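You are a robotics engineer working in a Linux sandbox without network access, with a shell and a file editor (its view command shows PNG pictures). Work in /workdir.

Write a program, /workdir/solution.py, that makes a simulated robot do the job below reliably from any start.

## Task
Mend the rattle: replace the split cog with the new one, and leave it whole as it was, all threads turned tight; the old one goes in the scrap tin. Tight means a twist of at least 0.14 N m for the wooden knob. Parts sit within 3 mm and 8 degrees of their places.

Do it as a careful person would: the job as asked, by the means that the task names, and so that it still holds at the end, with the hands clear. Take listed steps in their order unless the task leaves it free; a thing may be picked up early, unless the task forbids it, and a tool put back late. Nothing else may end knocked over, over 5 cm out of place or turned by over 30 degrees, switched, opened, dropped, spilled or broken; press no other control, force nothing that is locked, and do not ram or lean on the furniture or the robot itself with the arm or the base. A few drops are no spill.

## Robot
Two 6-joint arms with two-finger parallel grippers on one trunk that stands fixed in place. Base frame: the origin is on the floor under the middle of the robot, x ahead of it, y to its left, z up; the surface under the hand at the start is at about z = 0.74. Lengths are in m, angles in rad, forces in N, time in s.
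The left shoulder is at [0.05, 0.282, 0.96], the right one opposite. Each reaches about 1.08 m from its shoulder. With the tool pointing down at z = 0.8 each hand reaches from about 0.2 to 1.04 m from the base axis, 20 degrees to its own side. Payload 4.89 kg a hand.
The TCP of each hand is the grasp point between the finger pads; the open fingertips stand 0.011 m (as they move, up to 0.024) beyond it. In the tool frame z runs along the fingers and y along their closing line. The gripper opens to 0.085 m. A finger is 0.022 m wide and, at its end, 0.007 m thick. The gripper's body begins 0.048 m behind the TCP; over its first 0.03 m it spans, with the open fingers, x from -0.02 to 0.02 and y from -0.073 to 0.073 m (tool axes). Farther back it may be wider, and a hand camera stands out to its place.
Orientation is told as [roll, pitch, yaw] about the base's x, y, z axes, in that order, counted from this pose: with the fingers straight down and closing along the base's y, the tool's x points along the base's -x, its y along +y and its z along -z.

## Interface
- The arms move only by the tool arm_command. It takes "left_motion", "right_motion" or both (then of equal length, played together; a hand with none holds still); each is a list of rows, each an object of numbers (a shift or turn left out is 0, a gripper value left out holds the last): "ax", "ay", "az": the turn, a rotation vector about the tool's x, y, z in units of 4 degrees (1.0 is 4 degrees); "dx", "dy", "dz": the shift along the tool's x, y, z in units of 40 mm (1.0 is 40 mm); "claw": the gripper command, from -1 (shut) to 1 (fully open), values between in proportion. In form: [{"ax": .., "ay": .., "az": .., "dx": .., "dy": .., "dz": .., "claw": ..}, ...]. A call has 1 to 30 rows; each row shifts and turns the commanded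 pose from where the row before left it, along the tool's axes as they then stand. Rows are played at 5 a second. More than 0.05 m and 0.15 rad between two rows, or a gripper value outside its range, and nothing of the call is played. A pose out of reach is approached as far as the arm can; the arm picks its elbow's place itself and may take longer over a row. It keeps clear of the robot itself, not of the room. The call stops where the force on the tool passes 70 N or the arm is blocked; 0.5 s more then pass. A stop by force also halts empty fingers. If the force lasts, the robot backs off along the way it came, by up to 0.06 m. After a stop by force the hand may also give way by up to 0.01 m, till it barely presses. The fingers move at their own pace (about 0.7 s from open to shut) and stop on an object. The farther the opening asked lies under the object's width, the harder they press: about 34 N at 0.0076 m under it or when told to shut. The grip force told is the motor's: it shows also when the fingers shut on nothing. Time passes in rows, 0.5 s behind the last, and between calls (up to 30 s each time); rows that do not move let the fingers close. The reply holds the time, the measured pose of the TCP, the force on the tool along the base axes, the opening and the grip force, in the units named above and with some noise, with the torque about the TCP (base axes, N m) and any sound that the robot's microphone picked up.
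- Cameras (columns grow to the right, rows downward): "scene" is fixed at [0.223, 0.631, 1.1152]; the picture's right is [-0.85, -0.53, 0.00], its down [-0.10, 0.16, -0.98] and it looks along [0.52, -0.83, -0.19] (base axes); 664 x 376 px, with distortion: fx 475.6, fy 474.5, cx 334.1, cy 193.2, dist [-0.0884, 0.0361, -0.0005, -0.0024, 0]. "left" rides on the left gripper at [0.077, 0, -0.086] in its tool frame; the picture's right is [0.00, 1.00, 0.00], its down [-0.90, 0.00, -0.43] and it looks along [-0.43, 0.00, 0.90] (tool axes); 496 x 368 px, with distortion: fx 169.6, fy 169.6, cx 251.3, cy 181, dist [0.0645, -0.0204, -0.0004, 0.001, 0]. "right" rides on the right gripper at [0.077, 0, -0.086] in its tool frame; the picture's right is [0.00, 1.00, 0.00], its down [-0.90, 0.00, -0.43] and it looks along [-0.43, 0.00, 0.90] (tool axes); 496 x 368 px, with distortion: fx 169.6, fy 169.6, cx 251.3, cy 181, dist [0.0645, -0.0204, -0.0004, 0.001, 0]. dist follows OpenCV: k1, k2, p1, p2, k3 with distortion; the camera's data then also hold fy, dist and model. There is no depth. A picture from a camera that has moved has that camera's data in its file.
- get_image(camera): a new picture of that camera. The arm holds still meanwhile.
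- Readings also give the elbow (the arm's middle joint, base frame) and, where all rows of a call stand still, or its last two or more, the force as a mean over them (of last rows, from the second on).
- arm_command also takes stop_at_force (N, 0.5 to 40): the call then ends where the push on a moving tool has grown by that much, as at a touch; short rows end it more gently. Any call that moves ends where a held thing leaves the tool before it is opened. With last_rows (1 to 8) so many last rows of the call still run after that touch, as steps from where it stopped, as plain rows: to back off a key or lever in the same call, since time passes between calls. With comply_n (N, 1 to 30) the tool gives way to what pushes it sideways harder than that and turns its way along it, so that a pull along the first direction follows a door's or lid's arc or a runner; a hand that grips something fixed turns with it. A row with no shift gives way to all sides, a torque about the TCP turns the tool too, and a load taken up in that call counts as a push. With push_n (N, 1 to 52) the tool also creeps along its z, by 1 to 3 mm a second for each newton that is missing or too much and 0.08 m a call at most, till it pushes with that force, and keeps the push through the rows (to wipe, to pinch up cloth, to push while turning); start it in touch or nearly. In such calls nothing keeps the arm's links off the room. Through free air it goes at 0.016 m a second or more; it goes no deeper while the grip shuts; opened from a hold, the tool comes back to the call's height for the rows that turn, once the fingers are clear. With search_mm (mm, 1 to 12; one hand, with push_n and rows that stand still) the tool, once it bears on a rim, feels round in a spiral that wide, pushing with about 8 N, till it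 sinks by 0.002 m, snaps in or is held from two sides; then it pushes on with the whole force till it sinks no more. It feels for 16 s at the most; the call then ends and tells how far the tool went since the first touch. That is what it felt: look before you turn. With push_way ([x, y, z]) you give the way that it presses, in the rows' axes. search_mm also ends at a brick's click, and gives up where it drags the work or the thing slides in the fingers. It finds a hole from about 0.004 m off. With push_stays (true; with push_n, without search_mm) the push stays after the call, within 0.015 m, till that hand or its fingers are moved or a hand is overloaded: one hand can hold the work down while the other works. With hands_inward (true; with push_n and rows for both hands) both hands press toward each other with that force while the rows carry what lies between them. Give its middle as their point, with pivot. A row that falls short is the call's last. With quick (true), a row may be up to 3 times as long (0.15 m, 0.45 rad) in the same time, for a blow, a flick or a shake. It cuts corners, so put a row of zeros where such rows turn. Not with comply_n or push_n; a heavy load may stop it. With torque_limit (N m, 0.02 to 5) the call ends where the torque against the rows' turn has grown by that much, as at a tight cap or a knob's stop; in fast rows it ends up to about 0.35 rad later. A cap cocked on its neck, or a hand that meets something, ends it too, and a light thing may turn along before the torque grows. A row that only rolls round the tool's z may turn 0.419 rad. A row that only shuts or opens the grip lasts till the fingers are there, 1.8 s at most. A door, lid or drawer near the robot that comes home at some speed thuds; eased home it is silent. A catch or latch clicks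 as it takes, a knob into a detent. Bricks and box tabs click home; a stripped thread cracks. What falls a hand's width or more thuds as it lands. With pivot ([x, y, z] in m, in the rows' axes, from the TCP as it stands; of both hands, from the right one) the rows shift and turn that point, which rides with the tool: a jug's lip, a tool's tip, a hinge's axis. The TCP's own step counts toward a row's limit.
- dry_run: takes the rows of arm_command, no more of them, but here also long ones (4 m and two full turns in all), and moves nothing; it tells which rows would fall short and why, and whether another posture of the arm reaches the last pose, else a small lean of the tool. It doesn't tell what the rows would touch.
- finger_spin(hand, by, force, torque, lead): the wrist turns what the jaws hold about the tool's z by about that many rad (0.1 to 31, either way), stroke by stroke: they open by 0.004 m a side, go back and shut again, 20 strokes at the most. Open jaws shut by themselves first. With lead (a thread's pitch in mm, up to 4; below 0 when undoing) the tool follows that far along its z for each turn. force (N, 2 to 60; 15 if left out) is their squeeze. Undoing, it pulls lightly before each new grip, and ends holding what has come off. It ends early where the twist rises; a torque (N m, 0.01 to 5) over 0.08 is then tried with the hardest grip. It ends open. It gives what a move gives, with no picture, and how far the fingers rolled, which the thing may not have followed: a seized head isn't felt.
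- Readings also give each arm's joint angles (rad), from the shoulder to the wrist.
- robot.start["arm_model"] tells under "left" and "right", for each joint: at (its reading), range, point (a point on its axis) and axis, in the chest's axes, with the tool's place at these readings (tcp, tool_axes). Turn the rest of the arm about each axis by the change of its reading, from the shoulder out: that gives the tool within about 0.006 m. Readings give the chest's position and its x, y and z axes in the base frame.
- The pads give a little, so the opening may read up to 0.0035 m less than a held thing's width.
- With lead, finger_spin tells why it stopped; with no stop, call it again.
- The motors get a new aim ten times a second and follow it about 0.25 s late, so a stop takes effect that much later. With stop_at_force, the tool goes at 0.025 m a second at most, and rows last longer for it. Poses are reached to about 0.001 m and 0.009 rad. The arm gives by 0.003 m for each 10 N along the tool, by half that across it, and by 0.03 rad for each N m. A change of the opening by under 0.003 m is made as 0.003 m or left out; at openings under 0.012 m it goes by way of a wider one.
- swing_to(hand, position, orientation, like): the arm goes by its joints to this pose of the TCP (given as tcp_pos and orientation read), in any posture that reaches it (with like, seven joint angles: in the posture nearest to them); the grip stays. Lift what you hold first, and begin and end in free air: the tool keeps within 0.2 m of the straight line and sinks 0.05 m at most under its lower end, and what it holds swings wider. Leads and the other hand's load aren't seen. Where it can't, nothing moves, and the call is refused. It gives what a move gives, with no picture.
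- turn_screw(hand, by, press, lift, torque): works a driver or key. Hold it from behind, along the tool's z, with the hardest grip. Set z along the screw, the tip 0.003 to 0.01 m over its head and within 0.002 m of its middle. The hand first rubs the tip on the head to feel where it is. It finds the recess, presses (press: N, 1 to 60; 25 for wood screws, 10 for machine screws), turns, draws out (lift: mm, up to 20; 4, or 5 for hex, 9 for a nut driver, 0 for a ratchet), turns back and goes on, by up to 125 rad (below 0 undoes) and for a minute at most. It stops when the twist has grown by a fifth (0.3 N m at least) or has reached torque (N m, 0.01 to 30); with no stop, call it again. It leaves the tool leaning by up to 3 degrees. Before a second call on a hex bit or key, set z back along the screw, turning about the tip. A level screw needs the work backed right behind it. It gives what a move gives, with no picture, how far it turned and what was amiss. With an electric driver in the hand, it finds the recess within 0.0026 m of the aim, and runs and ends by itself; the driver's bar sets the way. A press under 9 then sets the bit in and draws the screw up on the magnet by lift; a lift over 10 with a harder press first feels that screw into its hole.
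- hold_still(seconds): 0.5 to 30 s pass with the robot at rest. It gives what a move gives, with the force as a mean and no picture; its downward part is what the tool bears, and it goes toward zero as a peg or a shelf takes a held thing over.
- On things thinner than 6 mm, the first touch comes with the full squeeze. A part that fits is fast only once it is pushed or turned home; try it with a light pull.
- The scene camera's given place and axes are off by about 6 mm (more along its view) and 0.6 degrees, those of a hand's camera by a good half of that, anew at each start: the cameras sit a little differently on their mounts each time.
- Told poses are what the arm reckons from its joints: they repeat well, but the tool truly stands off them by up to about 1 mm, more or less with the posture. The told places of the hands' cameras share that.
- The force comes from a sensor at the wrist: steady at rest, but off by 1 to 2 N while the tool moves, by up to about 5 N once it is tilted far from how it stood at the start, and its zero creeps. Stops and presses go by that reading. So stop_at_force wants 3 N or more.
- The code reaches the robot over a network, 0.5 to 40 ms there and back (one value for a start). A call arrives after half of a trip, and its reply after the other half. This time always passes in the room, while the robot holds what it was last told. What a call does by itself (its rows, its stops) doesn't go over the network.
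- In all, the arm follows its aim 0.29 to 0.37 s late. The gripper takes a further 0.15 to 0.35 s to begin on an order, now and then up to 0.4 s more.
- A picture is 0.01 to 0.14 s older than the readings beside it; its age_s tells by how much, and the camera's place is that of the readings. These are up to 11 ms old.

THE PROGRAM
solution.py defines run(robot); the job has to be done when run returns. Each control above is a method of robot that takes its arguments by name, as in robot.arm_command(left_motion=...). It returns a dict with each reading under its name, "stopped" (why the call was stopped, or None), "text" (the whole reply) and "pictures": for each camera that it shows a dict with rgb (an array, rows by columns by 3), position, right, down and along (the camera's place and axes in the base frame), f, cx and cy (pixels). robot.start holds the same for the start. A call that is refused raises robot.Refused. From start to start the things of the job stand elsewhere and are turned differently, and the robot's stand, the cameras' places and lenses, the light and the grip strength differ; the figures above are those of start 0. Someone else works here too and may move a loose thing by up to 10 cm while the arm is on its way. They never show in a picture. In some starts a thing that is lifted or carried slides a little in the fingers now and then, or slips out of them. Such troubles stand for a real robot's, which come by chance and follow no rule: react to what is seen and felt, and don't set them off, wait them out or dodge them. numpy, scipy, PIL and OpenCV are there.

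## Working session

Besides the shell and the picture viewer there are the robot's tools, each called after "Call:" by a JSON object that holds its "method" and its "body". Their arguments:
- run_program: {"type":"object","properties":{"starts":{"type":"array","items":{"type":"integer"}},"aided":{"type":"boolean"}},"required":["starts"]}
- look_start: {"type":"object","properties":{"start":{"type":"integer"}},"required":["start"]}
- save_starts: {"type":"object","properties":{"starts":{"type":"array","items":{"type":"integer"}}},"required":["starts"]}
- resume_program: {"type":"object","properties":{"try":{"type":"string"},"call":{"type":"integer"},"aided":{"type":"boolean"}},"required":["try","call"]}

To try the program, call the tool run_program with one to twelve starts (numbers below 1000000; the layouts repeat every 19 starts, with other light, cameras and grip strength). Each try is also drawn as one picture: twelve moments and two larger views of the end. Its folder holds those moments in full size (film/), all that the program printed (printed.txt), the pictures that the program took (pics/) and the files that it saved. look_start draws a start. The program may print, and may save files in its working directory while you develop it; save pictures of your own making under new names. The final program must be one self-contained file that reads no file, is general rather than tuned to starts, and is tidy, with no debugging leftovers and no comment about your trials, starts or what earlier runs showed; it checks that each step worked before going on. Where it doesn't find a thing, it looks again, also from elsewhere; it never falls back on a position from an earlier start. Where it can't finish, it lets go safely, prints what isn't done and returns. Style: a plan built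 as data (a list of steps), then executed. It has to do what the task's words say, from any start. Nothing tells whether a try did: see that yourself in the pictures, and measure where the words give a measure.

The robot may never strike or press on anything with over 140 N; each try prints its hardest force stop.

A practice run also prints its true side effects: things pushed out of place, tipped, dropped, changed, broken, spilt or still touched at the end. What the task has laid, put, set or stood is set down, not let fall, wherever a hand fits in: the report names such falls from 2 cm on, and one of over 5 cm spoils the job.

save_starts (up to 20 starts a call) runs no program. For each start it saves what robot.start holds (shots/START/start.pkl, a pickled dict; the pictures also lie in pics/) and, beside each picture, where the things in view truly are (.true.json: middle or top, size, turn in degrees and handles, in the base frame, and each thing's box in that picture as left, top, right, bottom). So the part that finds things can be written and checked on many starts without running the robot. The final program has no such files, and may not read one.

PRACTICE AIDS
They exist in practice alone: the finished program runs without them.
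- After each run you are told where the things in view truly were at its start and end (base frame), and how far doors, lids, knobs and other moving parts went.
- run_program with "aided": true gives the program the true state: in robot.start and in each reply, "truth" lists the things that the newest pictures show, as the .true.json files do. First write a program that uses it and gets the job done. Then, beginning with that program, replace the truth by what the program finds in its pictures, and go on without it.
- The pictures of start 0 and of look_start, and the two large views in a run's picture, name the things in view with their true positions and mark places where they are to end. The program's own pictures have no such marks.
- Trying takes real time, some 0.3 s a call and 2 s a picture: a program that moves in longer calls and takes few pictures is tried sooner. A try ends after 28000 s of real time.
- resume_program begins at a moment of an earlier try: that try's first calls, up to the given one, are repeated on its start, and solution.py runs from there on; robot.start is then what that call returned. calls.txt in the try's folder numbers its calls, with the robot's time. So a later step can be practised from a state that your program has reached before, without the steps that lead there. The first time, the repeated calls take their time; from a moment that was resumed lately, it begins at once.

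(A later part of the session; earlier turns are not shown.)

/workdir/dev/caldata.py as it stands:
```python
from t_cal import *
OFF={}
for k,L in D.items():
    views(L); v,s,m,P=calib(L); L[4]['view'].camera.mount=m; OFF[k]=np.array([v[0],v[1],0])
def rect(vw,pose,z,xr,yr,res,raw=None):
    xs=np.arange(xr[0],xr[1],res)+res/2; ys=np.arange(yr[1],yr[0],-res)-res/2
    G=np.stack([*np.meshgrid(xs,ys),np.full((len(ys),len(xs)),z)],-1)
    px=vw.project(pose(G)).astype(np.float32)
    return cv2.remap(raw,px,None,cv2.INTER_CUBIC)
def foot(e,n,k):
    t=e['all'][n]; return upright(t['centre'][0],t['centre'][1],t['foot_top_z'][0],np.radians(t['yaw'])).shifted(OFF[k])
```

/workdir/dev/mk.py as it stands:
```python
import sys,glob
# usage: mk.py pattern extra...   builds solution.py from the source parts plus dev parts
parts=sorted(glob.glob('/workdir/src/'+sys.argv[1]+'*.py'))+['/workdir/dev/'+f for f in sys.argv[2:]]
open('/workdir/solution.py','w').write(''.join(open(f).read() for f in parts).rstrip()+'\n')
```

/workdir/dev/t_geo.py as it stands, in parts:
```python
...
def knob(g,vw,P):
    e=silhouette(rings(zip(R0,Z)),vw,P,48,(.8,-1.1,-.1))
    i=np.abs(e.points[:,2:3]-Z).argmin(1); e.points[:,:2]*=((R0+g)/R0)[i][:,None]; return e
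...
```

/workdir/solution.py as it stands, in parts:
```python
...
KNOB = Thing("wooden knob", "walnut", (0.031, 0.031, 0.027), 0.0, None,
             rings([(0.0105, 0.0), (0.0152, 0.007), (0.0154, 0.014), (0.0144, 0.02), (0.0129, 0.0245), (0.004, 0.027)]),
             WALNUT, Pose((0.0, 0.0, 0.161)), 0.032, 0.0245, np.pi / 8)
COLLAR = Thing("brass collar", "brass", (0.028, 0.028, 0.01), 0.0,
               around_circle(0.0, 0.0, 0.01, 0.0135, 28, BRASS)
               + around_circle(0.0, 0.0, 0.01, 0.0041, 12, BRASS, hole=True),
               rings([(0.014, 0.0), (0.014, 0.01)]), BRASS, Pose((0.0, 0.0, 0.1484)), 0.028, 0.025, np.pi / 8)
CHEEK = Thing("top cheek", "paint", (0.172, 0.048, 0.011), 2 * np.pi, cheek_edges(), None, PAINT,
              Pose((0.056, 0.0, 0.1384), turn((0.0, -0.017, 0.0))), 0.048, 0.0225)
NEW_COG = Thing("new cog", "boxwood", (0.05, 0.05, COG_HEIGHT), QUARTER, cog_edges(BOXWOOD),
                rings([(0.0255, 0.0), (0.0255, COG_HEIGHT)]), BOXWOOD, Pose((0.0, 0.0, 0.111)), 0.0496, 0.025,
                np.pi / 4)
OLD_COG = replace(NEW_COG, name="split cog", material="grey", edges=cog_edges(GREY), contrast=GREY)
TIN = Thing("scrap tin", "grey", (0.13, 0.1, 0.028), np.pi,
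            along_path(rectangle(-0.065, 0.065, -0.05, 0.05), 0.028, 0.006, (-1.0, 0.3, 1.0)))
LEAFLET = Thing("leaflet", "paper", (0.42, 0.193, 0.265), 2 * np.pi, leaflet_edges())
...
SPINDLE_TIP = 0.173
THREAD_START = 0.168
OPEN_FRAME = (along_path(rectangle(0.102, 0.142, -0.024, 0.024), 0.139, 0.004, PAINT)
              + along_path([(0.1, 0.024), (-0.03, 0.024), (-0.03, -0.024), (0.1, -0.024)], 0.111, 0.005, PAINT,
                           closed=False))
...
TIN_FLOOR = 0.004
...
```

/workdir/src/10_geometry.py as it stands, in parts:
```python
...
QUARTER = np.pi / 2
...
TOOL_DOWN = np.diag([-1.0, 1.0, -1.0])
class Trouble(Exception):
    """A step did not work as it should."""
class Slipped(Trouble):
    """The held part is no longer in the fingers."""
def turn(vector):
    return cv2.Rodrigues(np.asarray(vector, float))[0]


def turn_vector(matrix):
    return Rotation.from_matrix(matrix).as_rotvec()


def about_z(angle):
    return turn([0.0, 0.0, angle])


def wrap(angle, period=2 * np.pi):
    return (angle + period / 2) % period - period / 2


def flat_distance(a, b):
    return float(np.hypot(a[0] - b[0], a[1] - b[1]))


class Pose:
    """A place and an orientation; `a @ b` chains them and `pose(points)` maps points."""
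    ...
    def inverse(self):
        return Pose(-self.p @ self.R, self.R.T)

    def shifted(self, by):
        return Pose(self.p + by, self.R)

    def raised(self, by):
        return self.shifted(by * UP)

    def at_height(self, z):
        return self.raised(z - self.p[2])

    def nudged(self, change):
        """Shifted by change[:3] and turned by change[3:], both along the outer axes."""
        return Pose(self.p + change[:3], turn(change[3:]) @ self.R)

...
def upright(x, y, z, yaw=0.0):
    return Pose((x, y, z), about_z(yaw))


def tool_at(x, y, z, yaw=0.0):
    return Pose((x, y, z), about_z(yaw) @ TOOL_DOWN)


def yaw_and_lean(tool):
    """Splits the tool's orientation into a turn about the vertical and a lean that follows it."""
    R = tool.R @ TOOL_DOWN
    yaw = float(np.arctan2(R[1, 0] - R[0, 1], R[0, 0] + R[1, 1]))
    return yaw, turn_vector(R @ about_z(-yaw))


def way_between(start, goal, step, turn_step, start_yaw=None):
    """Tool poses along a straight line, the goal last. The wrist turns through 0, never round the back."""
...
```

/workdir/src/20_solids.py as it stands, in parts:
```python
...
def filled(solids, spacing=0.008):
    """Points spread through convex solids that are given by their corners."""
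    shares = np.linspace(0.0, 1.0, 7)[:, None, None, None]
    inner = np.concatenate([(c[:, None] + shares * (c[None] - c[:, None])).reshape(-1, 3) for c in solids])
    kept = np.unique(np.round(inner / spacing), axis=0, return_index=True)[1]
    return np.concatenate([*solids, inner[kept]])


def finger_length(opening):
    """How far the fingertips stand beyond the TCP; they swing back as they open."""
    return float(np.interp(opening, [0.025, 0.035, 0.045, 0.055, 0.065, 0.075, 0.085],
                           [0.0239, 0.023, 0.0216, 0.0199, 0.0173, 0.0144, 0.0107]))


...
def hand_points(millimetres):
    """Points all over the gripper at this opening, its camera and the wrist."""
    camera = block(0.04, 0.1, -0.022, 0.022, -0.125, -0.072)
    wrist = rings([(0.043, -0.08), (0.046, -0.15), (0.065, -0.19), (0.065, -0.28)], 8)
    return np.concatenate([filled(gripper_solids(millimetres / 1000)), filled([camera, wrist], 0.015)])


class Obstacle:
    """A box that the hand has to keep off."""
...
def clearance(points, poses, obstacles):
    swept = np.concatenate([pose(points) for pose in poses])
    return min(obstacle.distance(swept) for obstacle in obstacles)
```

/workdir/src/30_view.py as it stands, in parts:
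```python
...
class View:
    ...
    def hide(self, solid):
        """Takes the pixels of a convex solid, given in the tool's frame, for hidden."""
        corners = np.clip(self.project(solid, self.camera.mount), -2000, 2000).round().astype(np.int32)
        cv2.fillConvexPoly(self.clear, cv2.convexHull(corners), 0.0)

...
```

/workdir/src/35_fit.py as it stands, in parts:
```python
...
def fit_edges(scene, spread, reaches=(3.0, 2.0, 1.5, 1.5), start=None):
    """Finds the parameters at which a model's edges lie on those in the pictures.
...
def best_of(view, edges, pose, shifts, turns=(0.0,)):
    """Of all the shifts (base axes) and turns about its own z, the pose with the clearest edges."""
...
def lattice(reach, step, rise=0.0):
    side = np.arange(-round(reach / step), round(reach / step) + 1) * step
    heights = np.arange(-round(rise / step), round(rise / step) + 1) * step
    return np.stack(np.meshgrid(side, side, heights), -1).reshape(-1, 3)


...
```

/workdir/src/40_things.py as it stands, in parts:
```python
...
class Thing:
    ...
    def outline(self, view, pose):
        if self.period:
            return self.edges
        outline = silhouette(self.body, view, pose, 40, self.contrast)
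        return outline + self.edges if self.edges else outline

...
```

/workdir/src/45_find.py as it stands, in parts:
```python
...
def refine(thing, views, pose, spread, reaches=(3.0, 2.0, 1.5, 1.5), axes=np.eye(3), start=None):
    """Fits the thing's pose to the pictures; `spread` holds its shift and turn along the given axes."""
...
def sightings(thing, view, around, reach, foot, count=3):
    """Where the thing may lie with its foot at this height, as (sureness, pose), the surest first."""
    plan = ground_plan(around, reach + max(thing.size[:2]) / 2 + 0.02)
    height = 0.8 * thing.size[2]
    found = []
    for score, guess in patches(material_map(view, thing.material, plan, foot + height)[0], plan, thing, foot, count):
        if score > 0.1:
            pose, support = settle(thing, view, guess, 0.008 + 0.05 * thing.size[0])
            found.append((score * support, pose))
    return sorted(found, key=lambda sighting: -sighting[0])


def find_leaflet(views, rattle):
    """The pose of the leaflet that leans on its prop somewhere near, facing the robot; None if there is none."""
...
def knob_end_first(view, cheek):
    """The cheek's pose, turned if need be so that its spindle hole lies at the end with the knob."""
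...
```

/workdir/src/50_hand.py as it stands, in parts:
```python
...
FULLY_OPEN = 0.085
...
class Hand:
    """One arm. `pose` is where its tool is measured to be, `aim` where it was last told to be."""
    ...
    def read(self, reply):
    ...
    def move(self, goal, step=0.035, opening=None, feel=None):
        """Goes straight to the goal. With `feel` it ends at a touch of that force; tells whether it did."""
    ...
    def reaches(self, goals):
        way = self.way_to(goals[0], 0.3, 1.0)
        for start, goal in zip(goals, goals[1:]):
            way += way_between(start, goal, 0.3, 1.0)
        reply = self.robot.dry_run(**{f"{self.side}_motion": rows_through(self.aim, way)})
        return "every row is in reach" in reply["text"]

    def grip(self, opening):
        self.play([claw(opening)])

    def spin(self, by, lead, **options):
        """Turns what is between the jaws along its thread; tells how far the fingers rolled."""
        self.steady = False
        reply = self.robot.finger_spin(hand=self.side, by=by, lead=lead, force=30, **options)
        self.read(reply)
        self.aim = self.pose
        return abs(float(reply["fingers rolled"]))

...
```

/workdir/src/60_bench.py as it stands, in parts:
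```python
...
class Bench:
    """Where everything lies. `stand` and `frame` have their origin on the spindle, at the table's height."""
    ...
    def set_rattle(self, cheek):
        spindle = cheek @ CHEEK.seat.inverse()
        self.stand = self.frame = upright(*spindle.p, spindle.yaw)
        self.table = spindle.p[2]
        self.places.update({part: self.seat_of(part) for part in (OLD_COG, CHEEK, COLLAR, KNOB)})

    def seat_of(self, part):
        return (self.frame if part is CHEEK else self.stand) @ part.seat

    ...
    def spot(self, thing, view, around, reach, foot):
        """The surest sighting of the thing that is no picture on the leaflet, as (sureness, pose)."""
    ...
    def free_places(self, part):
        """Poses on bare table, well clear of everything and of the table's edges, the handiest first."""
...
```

View /workdir/dev/a.png

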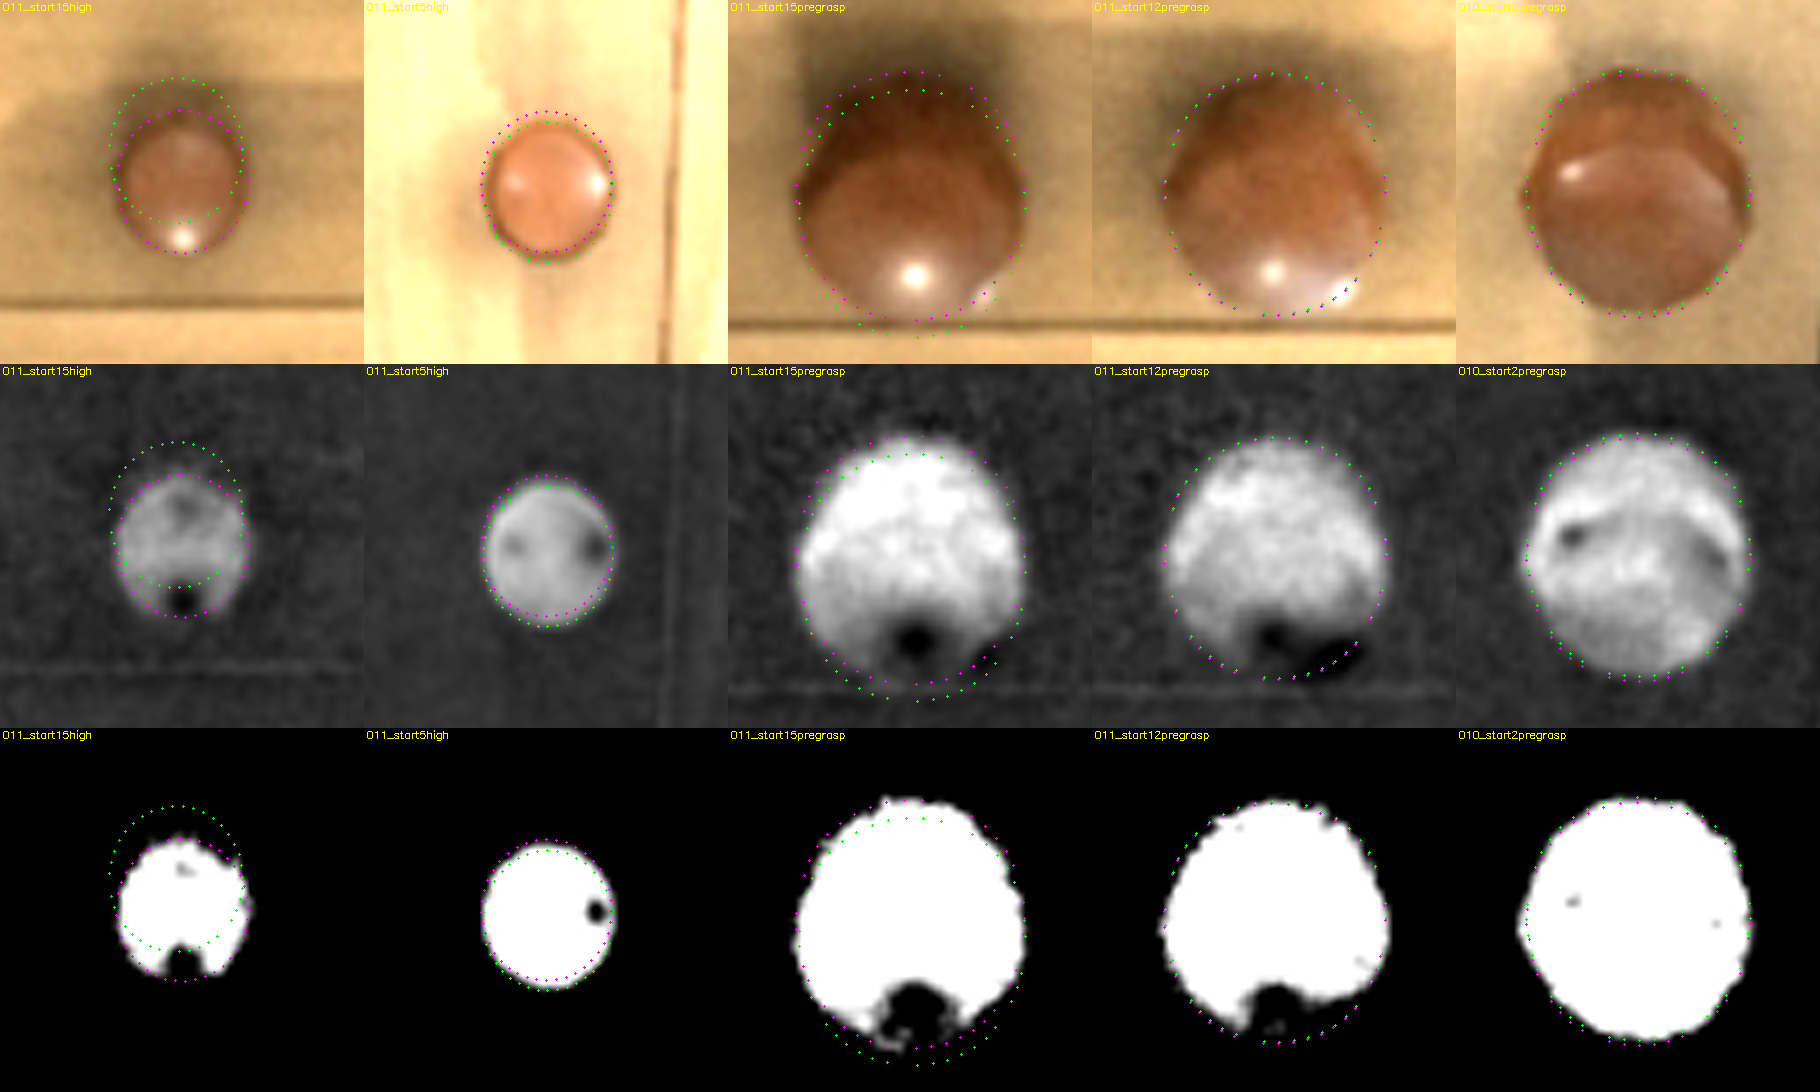

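```bash
cd /workdir; python - <<'EOF'
s=open('src/45_find.py').read()
s=s.replace("    height = 0.8 * thing.size[2]\n","    height = (0.85 if thing.period else 0.55) * thing.size[2]\n")
s=s.replace("0.008 + 0.05 * thing.size[0])","0.006 + 0.05 * thing.size[0] if thing.period else 0.003)")
open('src/45_find.py','w').write(s)
EOF
python dev/t_close.py | sed -n '9,16p'
cat > src/70_job.py <<'EOF'
# ---------------------------------------------------------------- the job

ATTEMPTS = 5
PLAY = 0.017         # by so much the jaws are opened wider than a part
WRIST_RANGE = 2.3    # the tool's yaw stays within this, either way
LEANS = np.radians([0, 12, -12, 24, -24, 36, -36])
LOOKOUTS = [(0.62, 0.0), (0.78, 0.12), (0.48, -0.05), (0.6, 0.3), (0.6, -0.22), (0.48, 0.25), (0.76, 0.35)]
PITCH = 1.25         # of the knob's thread, in mm
TIGHT = 0.2          # N m


class Job:
    """The steps of the repair. `held` is the pose of the part `load` in the tool's frame."""

    def __init__(self, robot):
        self.robot = robot
        self.hand, self.idle_hand = Hand(robot, "left"), Hand(robot, "right")
        self.bench = Bench()
        self.load = self.held = None

    # ------------------------------------------------------------ moving

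    def outline_points(self, opening):
        """Points all over the hand and what it holds."""
        points = hand_points(round(1000 * opening))
        return np.concatenate([points, self.held(filled([self.load.solid]))]) if self.load else points

    def route(self, goal, opening=None):
        """Up, across and down to the goal, no higher than it takes to clear everything."""
        start, table = self.hand.aim, self.bench.table
        points = self.outline_points(max(self.hand.opening, opening or 0.0))
        obstacles = self.bench.obstacles() + [Obstacle(Pose(), -2.0, 2.0, -2.0, 2.0, 0.0, table + 0.028)]
        z = max(start.p[2], goal.p[2])
        while True:
            up, over = start.at_height(z), goal.at_height(z)
            if z > table + 0.33 or clearance(points, [up, *way_between(up, over, 0.02, 0.2)], obstacles) > 0.012:
                return [up, over, goal]
            z += 0.015

    def travel(self, goal, opening=None):
        up, over, _ = self.route(goal, opening)
        if up.p[2] > self.hand.aim.p[2] + 0.002:
            self.hand.move(up)
        self.hand.move(over, opening=opening)
        if over.p[2] > goal.p[2] + 0.002:
            self.hand.move(goal)

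    def best_approach(self, goals, opening, obstacles, rise):
        """Of the (cost, tool pose) pairs, the best pose that is clear and in reach; None if there is none."""
        points, rated = self.outline_points(opening), []
        for cost, goal in goals:
            yaw, lean = yaw_and_lean(goal)
            if abs(yaw) < WRIST_RANGE:
                room = clearance(points, [goal.raised(z) for z in np.arange(0.0, 0.15, 0.025)], obstacles)
                if room > 0:
                    rated.append((cost + 0.001 * abs(yaw) + 0.04 * np.linalg.norm(lean) - min(room, 0.015), goal))
        for _, goal in sorted(rated, key=lambda entry: entry[0])[:16]:
            if self.hand.reaches([*self.route(goal.raised(rise), opening), goal]):
                return goal
        return None

    # ------------------------------------------------------------ looking

    def look(self):
        view = self.hand.look()
        if self.load:
            view.hide(self.held(self.load.solid))
        return view

    def look_over(self, x, y, height):
        """A view from above this spot, leaning outward if the arm is too short for it. None if it still is."""
        for lean in (0.0, 0.25, 0.5):
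            goal = tool_at(x, y, self.bench.table + height, np.clip(np.arctan2(y - 0.42, x), -1.0, 1.0) * bool(lean))
            goal = goal @ Pose(R=turn((0.0, -lean, 0.0)))
            if self.hand.reaches(self.route(goal)):
                self.travel(goal)
                return self.look()
        return None

    def search(self, thing, near):
        """Looks from one place after another till the thing is found on the table."""
        self.bench.places.pop(thing, None)
        for x, y in [(near[0] + 0.03, near[1])] + sorted(LOOKOUTS, key=lambda spot: flat_distance(spot, near)):
            view = self.look_over(x, y, 0.33)
            if view:
                sureness, pose = self.bench.spot(thing, view, (x, y), 0.4, self.bench.table)
                if sureness > SURE:
                    self.bench.places[thing] = pose
                    return
        raise Trouble(f"the {thing.name} is nowhere to be seen")

    def still_there(self, thing, tolerance):
        """Looks whether the thing lies where it is thought to, and notes where it does lie."""
        thought = self.bench.places[thing]
        view = self.look()
        if thought.p[2] > self.bench.table + 0.02:
            seen, support = refine(thing, [view], thought, (0.001, 0.001, 0.0, 0.0, 0.0, 0.0))
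            if support > 0.35 and flat_distance(seen.p, thought.p) < tolerance:
                return True
            sureness = 0.0
        else:
            sureness, seen = self.bench.spot(thing, view, thought.p, 0.11, thought.p[2])
        if sureness < SURE:
            self.search(thing, thought.p)
            return False
        turned = wrap(seen.yaw - thought.yaw, thing.grip_period) if thing.period else 0.0
        self.bench.places[thing] = seen if thing.period else Pose(seen.p, thought.R)
        return flat_distance(seen.p, thought.p) < tolerance and abs(turned) < 0.12

    def check_load(self):
        """Makes sure that the part is still held, and measures how it may have slid in the fingers."""
        part, view = self.load, self.hand.look()
        if abs(self.hand.opening - part.width) > 0.005:
            raise Slipped(f"the {part.name} is no longer between the pads")
        pose, axes = view.tool @ self.held, view.tool.R
        slides = lattice(0.008, 0.001)[:, [0, 2, 1]]
        slides = slides[np.linalg.norm(slides, axis=1) < 0.0085]
        start = axes.T @ (best_of(view, part.outline(view, pose), pose, slides @ axes.T)[0].p - pose.p)
        seen, support = refine(part, [view], pose, (0.0004, 0.0004, 0.001, 0.0, 0.01, 0.01), axes=axes,
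                               start=[*start, 0.0, 0.0, 0.0])
        if support > 0.3:
            self.held = view.tool.inverse() @ seen

    # ------------------------------------------------------------ handling

    def grasp_for(self, part):
        pose = self.bench.places[part]
        grasps = [(0.0005 * bool(way), pose @ Pose((0.0, 0.0, part.grip_height + 0.003 * bool(lean)),
                                                   about_z(way) @ turn((0.0, lean, 0.0)) @ TOOL_DOWN))
                  for way in np.arange(0.0, 6.28, part.grip_period) for lean in LEANS]
        grasp = self.best_approach(grasps, part.width + PLAY, self.bench.obstacles(but=part), 0.05)
        if grasp is None:
            raise Trouble(f"the hand cannot get at the {part.name}")
        return grasp

    def close_on(self, part):
        """Brings the fingers round the part where it lies now, and shuts them."""
        hand, opening = self.hand, part.width + PLAY
        for _ in range(2 * ATTEMPTS):
            grasp = self.grasp_for(part)
            self.travel(grasp.raised(0.05), opening)
            before = self.bench.places[part]
            if not self.still_there(part, 0.004):
                continue
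            now = self.bench.places[part]
            turned = about_z(wrap(now.yaw - before.yaw, part.grip_period))
            grasp = Pose(now.p + turned @ (grasp.p - before.p), turned @ grasp.R)
            hand.move(grasp.raised(0.035))
            if hand.move(grasp, step=0.004, feel=4) and hand.pose.p[2] > grasp.p[2] + 0.003:
                continue
            hand.grip(0.0)
            if abs(hand.opening - part.width) < 0.003:
                self.take_hold(part)
                return
            hand.grip(opening)
        raise Trouble(f"the fingers find no hold on the {part.name}")

    def take_hold(self, part):
        """Notes how the part sits in the fingers, which have centred it and turned it parallel to them."""
        tool, pose = self.hand.pose, self.bench.places.pop(part)
        closing = tool.R[:, 1]
        twist = wrap(np.arctan2(closing[1], closing[0]) - pose.yaw - QUARTER, part.grip_period) if part.period else 0.0
        pose = Pose(pose.p + closing * (closing @ (tool.p - pose.p)), about_z(twist) @ pose.R)
        self.load, self.held = part, tool.inverse() @ pose

    def lift(self):
        """Draws the held part straight up, and off the spindle if it is on it."""
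        foot = (self.hand.aim @ self.held).p
        on_spindle = foot[2] > self.bench.table + 0.1
        rise = self.bench.table + SPINDLE_TIP + 0.012 - foot[2] if on_spindle else 0.015
        if self.hand.move(self.hand.aim.raised(max(rise, 0.015)), step=0.005, feel=20):
            raise Trouble(f"the {self.load.name} does not come free")

    def pick_up(self, part):
        if self.load is not part:
            self.close_on(part)
            self.lift()

    def let_go(self):
        part, hand = self.load, self.hand
        pose = hand.pose @ self.held
        self.load = self.held = None
        self.bench.places[part] = pose
        hand.grip(part.width + 0.013)
        hand.move(hand.aim.raised(0.05), step=0.015)

    def put_down(self, goal, foot):
        """Lowers the held part from above the goal till it stands, and lets go. Tells whether it did."""
        part, hand = self.load, self.hand
        hand.move(goal.raised(0.03))
        touched = hand.move(goal.raised(-0.01), step=0.0025, feel=3)
        if not touched or hand.pose.p[2] > goal.p[2] + 0.008:
            hand.move(goal.raised(0.04), step=0.01)
            return False
        self.let_go()
        pose = self.bench.places[part]
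        self.bench.places[part] = upright(*pose.p[:2], foot, pose.yaw)
        return True

    def park(self, part):
        """Sets the held part on a free spot of the table."""
        for _, place in zip(range(4 * ATTEMPTS), self.bench.free_places(part)):
            ways = np.arange(0.0, 6.28, np.pi if part is CHEEK else np.pi / 8)
            goals = [(0.0, place @ Pose(R=about_z(way)) @ self.held.inverse()) for way in ways]
            goal = self.best_approach(goals, part.width + PLAY, self.bench.obstacles(), 0.05)
            if goal:
                self.travel(goal.raised(0.05))
                if self.put_down(goal, self.bench.table):
                    return
        raise Trouble(f"there is no room to set the {part.name} down")

    def with_recovery(self, part, action):
        """Runs the action till it tells that it has worked, finding the part again whenever it slips."""
        for _ in range(ATTEMPTS):
            try:
                if action(part):
                    return
            except Slipped as slip:
                print(f"{slip}; looking for the {part.name}")
                self.load = self.held = None
                self.hand.grip(FULLY_OPEN)
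                self.search(part, self.hand.pose.p)
        raise Trouble(f"the {part.name} would not go where it should")

    # ------------------------------------------------------------ steps

    def make_room(self):
        self.idle_hand.move(tool_at(0.35, -0.5, TABLE_HEIGHT + 0.36))

    def find_rattle(self):
        bench, best = self.bench, (0.0, None)
        for x, y in LOOKOUTS:
            view = self.look_over(x, y, 0.38)
            if view:
                bench.overviews.append(view)
                sureness, cheek = bench.spot(CHEEK, view, (x, y), 0.4, bench.table + CHEEK.seat.p[2])
                if sureness > best[0]:
                    best = (sureness, knob_end_first(view, cheek))
            if len(bench.overviews) > 1 and best[0] > 0.5:
                break
        if best[0] < SURE:
            raise Trouble("the rattle is nowhere to be seen")
        bench.set_rattle(best[1] @ Pose(R=CHEEK.seat.R))

    def measure_rattle(self):
        """Measures the rattle's place and the camera's mount together, from close views and one touch."""
        bench, hand = self.bench, self.hand
        cheek = bench.places[CHEEK]
        x, y, _ = cheek.p
        views = []
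        for ahead, height, yaw in ((0.05, 0.32, 0.0), (0.04, 0.22, -QUARTER), (0.03, 0.22, 0.0), (0.04, 0.22, QUARTER)):
            self.travel(tool_at(x + ahead * np.cos(yaw), y + ahead * np.sin(yaw), bench.table + height, yaw))
            views.append(self.look())
        tips = 0.021
        top = cheek.p[2] + CHEEK.size[2] + finger_length(tips)
        self.travel(tool_at(x, y, top + 0.05), tips)
        hand.move(tool_at(x, y, top + 0.015))
        if not hand.move(tool_at(x, y, top - 0.015), step=0.002, feel=3):
            raise Trouble("the fingers do not feel the rattle where it was seen")
        cheek = cheek.raised(hand.pose.p[2] - top)
        hand.move(tool_at(x, y, top + 0.05))
        cheek, support = calibrate(hand.camera, views, cheek)
        if support < 0.6:
            raise Trouble("the rattle does not look as it should")
        bench.set_rattle(cheek)
        bench.overviews.append(views[0])
        leaflet = find_leaflet(bench.overviews + views[1:], bench.stand)
        if leaflet:
            bench.places[LEAFLET] = leaflet

    def find(self, thing):
        bench = self.bench
        sureness, pose = max((bench.spot(thing, view, view.tool.p, 0.45, bench.table) for view in bench.overviews),
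                             key=lambda sighting: sighting[0])
        if sureness > SURE:
            bench.places[thing] = pose
        else:
            self.search(thing, bench.stand.p - (0.15, 0.1, 0.0))

    def unscrew(self, knob):
        hand = self.hand
        grasp = self.grasp_for(knob).raised(-0.002)
        self.travel(grasp.raised(0.04), knob.width + PLAY)
        if hand.move(grasp, step=0.004, feel=4):
            raise Trouble(f"the fingers do not get round the {knob.name}")
        for _ in range(2 * ATTEMPTS):
            hand.spin(-31.0, -PITCH)
            if "come off" in hand.text:
                self.bench.places[knob] = self.bench.places[knob].raised(hand.pose.p[2] - grasp.p[2])
                self.take_hold(knob)
                return
        raise Trouble(f"the {knob.name} does not come off")

    def set_aside(self, part):
        def attempt(part):
            if self.load:
                self.lift()
            elif self.bench.places[part].p[2] < self.bench.table + 0.005:
                return True
            self.pick_up(part)
            self.park(part)
            return True

        self.with_recovery(part, attempt)

    def scrap(self, part):
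        def attempt(part):
            self.pick_up(part)
            for _ in range(ATTEMPTS):
                middle = self.bench.places[TIN].raised(TIN_FLOOR)
                goals = []
                for yaw in np.arange(-6, 7) * np.pi / 8:
                    for lean in LEANS:
                        tool = tool_at(0.0, 0.0, 0.0, yaw) @ Pose(R=turn((0.0, lean, 0.0)))
                        solid = (tool @ self.held)(part.solid)
                        goals.append((0.0, tool.shifted(middle.p - (*solid.mean(0)[:2], solid[:, 2].min()))))
                goal = self.best_approach(goals, part.width + 0.013, self.bench.obstacles(), 0.1)
                if goal is None:
                    raise Trouble(f"the hand cannot get at the {TIN.name}")
                self.travel(goal.raised(0.1))
                if self.still_there(TIN, 0.008) and self.put_down(goal, middle.p[2]):
                    return True
            return False

        self.with_recovery(part, attempt)

    def measure_frame(self):
        bench = self.bench
        x, y, _ = bench.frame((0.06, 0.0, 0.0))
        self.travel(tool_at(x + 0.06, y, bench.table + 0.22))
        bench.frame, support = frame_seen(self.look(), bench.frame)
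        if support < 0.4:
            raise Trouble("the open frame does not look as it should")

    def fit(self, part):
        def attempt(part):
            self.pick_up(part)
            return self.seat(part)

        self.with_recovery(part, attempt)

    def seat(self, part):
        hand, bench = self.hand, self.bench
        home = bench.seat_of(part)
        home = upright(*home.p[:2], bench.table + THREAD_START if part is KNOB else home.p[2], home.yaw)
        rise = bench.table + SPINDLE_TIP + 0.012 - home.p[2]
        ways = [home @ Pose(R=about_z(way)) for way in np.arange(0.0, 6.28, part.period or np.pi / 8)]
        goals = [(0.0, way @ self.held.inverse()) for way in ways]
        goal = self.best_approach([(cost, goal.raised(rise)) for cost, goal in goals], part.width + 0.013,
                                  bench.obstacles(), 0.0)
        if goal is None:
            raise Trouble(f"the hand cannot bring the {part.name} to the spindle")
        home = goal.raised(-rise) @ self.held
        self.travel(goal)
        self.check_load()
        goal = home @ self.held.inverse()
        hand.move(goal.raised(rise))
        hand.move(goal.raised(-0.005), step=0.003, feel=5)
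        gap = hand.pose.p[2] - goal.p[2]
        if gap > 0.003:
            hand.move(goal.raised(rise), step=0.005)
            return False
        if part is KNOB:
            bench.places[part] = hand.pose @ self.held
            self.load = self.held = None
            return True
        self.let_go()
        bench.places[part] = bench.seat_of(part)
        return self.still_there(part, 0.0025)

    def tighten(self, knob):
        hand = self.hand
        for _ in range(2 * ATTEMPTS):
            hand.spin(31.0, PITCH, torque=TIGHT)
            if "torque asked for" in hand.text:
                self.bench.places[knob] = self.bench.seat_of(knob)
                hand.move(hand.aim.raised(0.05), step=0.015)
                return
        raise Trouble(f"the {knob.name} does not get tight")

    def stand_back(self):
        self.travel(tool_at(0.5, 0.3, self.bench.table + 0.33), FULLY_OPEN)

    def give_up(self):
        """Sets down whatever is held and takes the hand away."""
        if self.load:
            self.park(self.load)
        self.stand_back()


EOF
cat > src/90_plan.py <<'EOF'
PLAN = [
    ("move the idle hand out of the way", Job.make_room),
    ("find the rattle", Job.find_rattle),
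    ("measure the rattle", Job.measure_rattle),
    ("find the scrap tin", Job.find, TIN),
    ("find the new cog", Job.find, NEW_COG),
    ("unscrew the knob", Job.unscrew, KNOB),
    ("set the knob aside", Job.set_aside, KNOB),
    ("set the collar aside", Job.set_aside, COLLAR),
    ("set the top cheek aside", Job.set_aside, CHEEK),
    ("put the split cog in the scrap tin", Job.scrap, OLD_COG),
    ("fit the new cog", Job.fit, NEW_COG),
    ("see how the frame stands", Job.measure_frame),
    ("fit the top cheek", Job.fit, CHEEK),
    ("fit the collar", Job.fit, COLLAR),
    ("set the knob on its thread", Job.fit, KNOB),
    ("turn the knob tight", Job.tighten, KNOB),
    ("take the hand away", Job.stand_back),
]


def run(robot):
    job = Job(robot)
    for index, (title, step, *things) in enumerate(PLAN):
        try:
            step(job, *things)
        except (Trouble, robot.Refused) as trouble:
            print(f"Could not {title}: {trouble}.")
            print("Not done:", "; ".join(entry[0] for entry in PLAN[index:]))
            try:
                job.give_up()
            except (Trouble, robot.Refused) as further:
                print(f"Could not withdraw either: {further}.")
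            return
    print("The rattle is mended.")
EOF
cat >> src/45_find.py <<'EOF'
def calibrate(camera, views, cheek):
    """Fits the top cheek's pose and the camera's mount to views from several sides, and corrects the mount."""
    def posed(change):
        return cheek.nudged([*change[:3], 0.0, 0.0, change[3]]), camera.mount.nudged(change[4:])

    def scene(change):
        pose, mount = posed(change)
        return [(view, CHEEK.edges, pose, view.tool @ mount) for view in views]

    change, support = fit_edges(scene, [0.005, 0.005, 0.0003, 0.05] + [0.004] * 3 + [0.008] * 3,
                                (10.0, 8.0, 6.0, 4.0, 3.0, 2.0, 1.5, 1.5))
    pose, camera.mount = posed(change)
    return pose, support


def frame_seen(view, frame):
    """The pose of the open frame, which can only have turned about its spindle, and the support that it has."""
    guess = best_of(view, OPEN_FRAME, frame, np.zeros((1, 3)), np.radians(np.arange(-60, 60, 0.5)))[0]
    change, support = fit_edges(lambda change: [(view, OPEN_FRAME, guess.nudged([*change[:2], 0, 0, 0, change[2]]),
                                                 view.eye)], (0.0001, 0.0001, 0.02))
    return guess.nudged([0.0, 0.0, 0.0, 0.0, 0.0, change[2]]), support


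EOF
cat > dev/p_log.py <<'EOF'


# ======== development only
import pickle, sys, traceback, time
LOG=[]; TR={}; STATE={'step':''}
NAME={KNOB:'wooden knob',COLLAR:'brass collar',CHEEK:'top cheek',NEW_COG:'cog',OLD_COG:'split cog',TIN:'scrap tin',LEAFLET:'leaflet'}
OUT=[]
def say(*a): OUT.append(' '.join(str(x) for x in a))
def mm(v): return np.round(np.array(v)*1000,1).tolist()
class Spy:
    def __init__(s,r): s.r=r; s.start=r.start; s.Refused=r.Refused; s.n=0; s.note(r.start)
    def note(s,rep):
        TR.update({t['name']:t for t in rep.get('truth',[]) if 'centre' in t})
        if 't' in rep: STATE['t']=rep['t']
    def __getattr__(s,name):
        f=getattr(s.r,name)
        def call(**k):
            rep=f(**k); s.note(rep); s.n+=1; STATE['n']=s.n
            if name=='get_image': STATE['pic']=rep['pictures'][k['camera']]; STATE['seen']=[t['name'] for t in rep.get('truth',[])]
            elif name!='dry_run':
                ex=[l[:200] for l in rep['text'].split('\n') if not l.startswith(('left_','right_','chest','t:','left joints','right joints'))]
                ex=[('touch' if 'changed by as much' in l else l) for l in ex]
                if ex: say('    #%d'%s.n,name,{a:b for a,b in k.items() if 'motion' not in a},'p',rep['left_tcp_pos'],'F',rep['left_contact_force'],'w',rep['left_opening'],ex)
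            return rep
        return call
_look=Hand.look
def look_logged(self):
    v=_look(self); j=STATE['job']
    LOG.append(dict(tag=STATE['step'],n=STATE['n'],side='left',pic=STATE['pic'],tool=(self.pose.p,self.pose.R),opening=self.opening,all=dict(TR),mount=(self.camera.mount.p,self.camera.mount.R),
        load=j.load and NAME[j.load],held=j.load and (j.held.p,j.held.R),places={NAME[t]:(p.p,p.R) for t,p in j.bench.places.items()},by=sys._getframe(2).f_code.co_name+'/'+sys._getframe(1).f_code.co_name))
    return v
Hand.look=look_logged
def true_foot(thing):
    t=TR.get(NAME[thing])
    return None if t is None else np.array([*t['centre'][:2],t['foot_top_z'][0]])
def wrap_method(cls,name,after):
    f=getattr(cls,name)
    def g(self,*a,**k):
        before=dict(held=getattr(self,'held',None),places=dict(getattr(self,'bench',self).places)); r=f(self,*a,**k); after(self,r,before,*a); return r
    setattr(cls,name,g)
def a_still(j,r,b,thing,*a):
    p=j.bench.places.get(thing); t=true_foot(thing)
    say('   still',thing.name,r,'shift',mm(p.p-b['places'][thing].p),'' if t is None else ('err',mm(p.p-t)),'pic',len(LOG)-1)
def a_load(j,r,b,*a):
    t=true_foot(j.load); P=j.hand.pose@j.held
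    say('   load',j.load.name,'slid',mm(j.held.p-b['held'].p),mm(turn_vector(j.held.R@b['held'].R.T)),'' if t is None else ('err',mm(P.p-t),'tilt',TR[NAME[j.load]]['tilt']),'pic',len(LOG)-1)
def a_spot(b,r,_,thing,*a): say('      spot',thing.name,round(r[0],2),r[1] and np.round(r[1].p,3))
def a_grasp(j,r,b,*a): y,l=yaw_and_lean(r); say('      grasp yaw',round(np.degrees(y)),'lean',round(np.degrees(np.linalg.norm(l))))
wrap_method(Job,'still_there',a_still); wrap_method(Job,'check_load',a_load); wrap_method(Bench,'spot',a_spot); wrap_method(Job,'grasp_for',a_grasp)
_init=Job.__init__
def init_logged(self,robot): _init(self,robot); STATE['job']=self
Job.__init__=init_logged
def logged_step(title,step):
    def f(job,*things):
        STATE['step']=title; say('== %s  #%d t=%s'%(title,STATE.get('n',0),STATE.get('t'))); step(job,*things)
        if title.startswith('measure the r') or 'frame' in title: say('   stand',mm(job.bench.stand.p),round(np.degrees(job.bench.stand.yaw),2),'frame',round(np.degrees(job.bench.frame.yaw),2))
    return f
PLAN=[(t,logged_step(t,s),*x) for t,s,*x in PLAN]
_print=print
def print(*a): say('!!',*a); _print(*a)
_run=run
def run(robot):
    try: _run(Spy(robot))
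    except Exception: say(traceback.format_exc()); _print('CRASH',traceback.format_exc()[-600:])
    say('end',STATE.get('n'),STATE.get('t'),'cpu',round(time.process_time()))
    pickle.dump(LOG,open('log.pkl','wb')); open('trace.txt','w').write('\n'.join(OUT)+'\n')
EOF
python dev/mk.py '' p_log.py; python -c "import solution"
```

```text
high brass collar brass collar
    0.89(0.00) -0.5,0.3,0 | 0.97(0.00) 0.7,0.3,0 | 0.91(0.00) 0.3,0.0,0 | 0.95(0.00) -0.3,0.4,0 | 0.95(0.00) 0.5,0.3,0 | 0.97(0.00) 1.4,0.4,0 | 0.95(0.00) -1.5,0.6,0 | 0.83(0.00) 0.4,-0.0,0
pregrasp brass collar brass collar
    0.72(0.00) 0.7,-0.4,0 | 0.73(0.00) 0.1,0.0,0 | 0.89(0.00) -0.3,-0.5,0 | 0.81(0.00) -0.3,-0.8,0 | 0.85(0.00) -0.6,-0.4,0 | 0.85(0.00) -0.1,0.4,0 | 0.69(0.00) 0.4,-0.5,0 | 0.87(0.00) -0.2,-0.1,0 | 0.85(0.00) -0.2,-0.0,0
high wooden knob wooden knob
    0.70(0.09) -0.6,-0.4,0 | 0.71(0.17) 0.2,-1.0,0 | 0.67(0.20) -0.2,-0.0,0 | 0.63(0.21) -0.0,-0.8,0 | 0.50(0.17) -1.3,-0.9,0 | 0.83(0.15) -0.3,-0.8,0 | 0.76(0.29) -2.6,0.3,0 | 0.98(0.24) -0.2,-0.6,0
pregrasp wooden knob wooden knob
    0.85(0.23) 0.2,0.4,0 | 0.82(0.23) 0.5,-0.3,0 | 0.88(0.21) 0.7,-0.0,0 | 0.82(0.11) 0.5,-0.6,0 | 0.54(0.00) 0.4,0.1,0 | 0.63(0.12) -0.2,-0.3,0 | 0.80(0.18) 0.3,-0.7,0 | 0.95(0.16) 0.3,0.8,0 | 0.92(0.36) 0.2,-0.6,0
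```

Call:
{"method": "run_program", "body": {"starts": [24], "aided": true}}

```text
start 24: the program ran to its end; ended at 643 s after 162 calls; force stops 0; side effects: none; picture: runs/013_start24/film.png
truly, at the start (base frame, m): rattle frame middle [0.6, 0.089, 0.864], turned -90.0 degrees; rattle tongue middle [0.6, 0.068, 0.863], turned -90.0 degrees; cog middle [0.646, -0.09, 0.753], turned -118.0 degrees; top cheek middle [0.6, 0.089, 0.884], turned -90.0 degrees; brass collar middle [0.6, 0.145, 0.893], turned -90.0 degrees; wooden knob middle [0.6, 0.145, 0.914], turned -90.0 degrees; split cog middle [0.6, 0.145, 0.864], turned -90.0 degrees; scrap tin top [0.464, -0.155, 0.744], turned 70.0 degrees; rattle handle middle [0.6, 0.145, 0.831], turned -90.0 degrees; scrap tin middle [0.464, -0.155, 0.754], turned 70.0 degrees; leaflet middle [0.836, -0.025, 0.873], turned -87.0 degrees
truly, at the end (base frame, m): rattle frame middle [0.6, 0.089, 0.864], turned -90.0 degrees; rattle tongue middle [0.6, 0.068, 0.863], turned -90.0 degrees; cog middle [0.599, 0.145, 0.864], turned -90.0 degrees; top cheek middle [0.6, 0.089, 0.884], turned -90.0 degrees; brass collar middle [0.599, 0.145, 0.893], turned -90.0 degrees; wooden knob middle [0.6, 0.145, 0.914], turned -81.0 degrees; split cog middle [0.462, -0.155, 0.757], turned 0.0 degrees; scrap tin top [0.464, -0.155, 0.744], turned 70.0 degrees; rattle handle middle [0.6, 0.145, 0.831], turned -89.0 degrees
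The rattle is mended.
```

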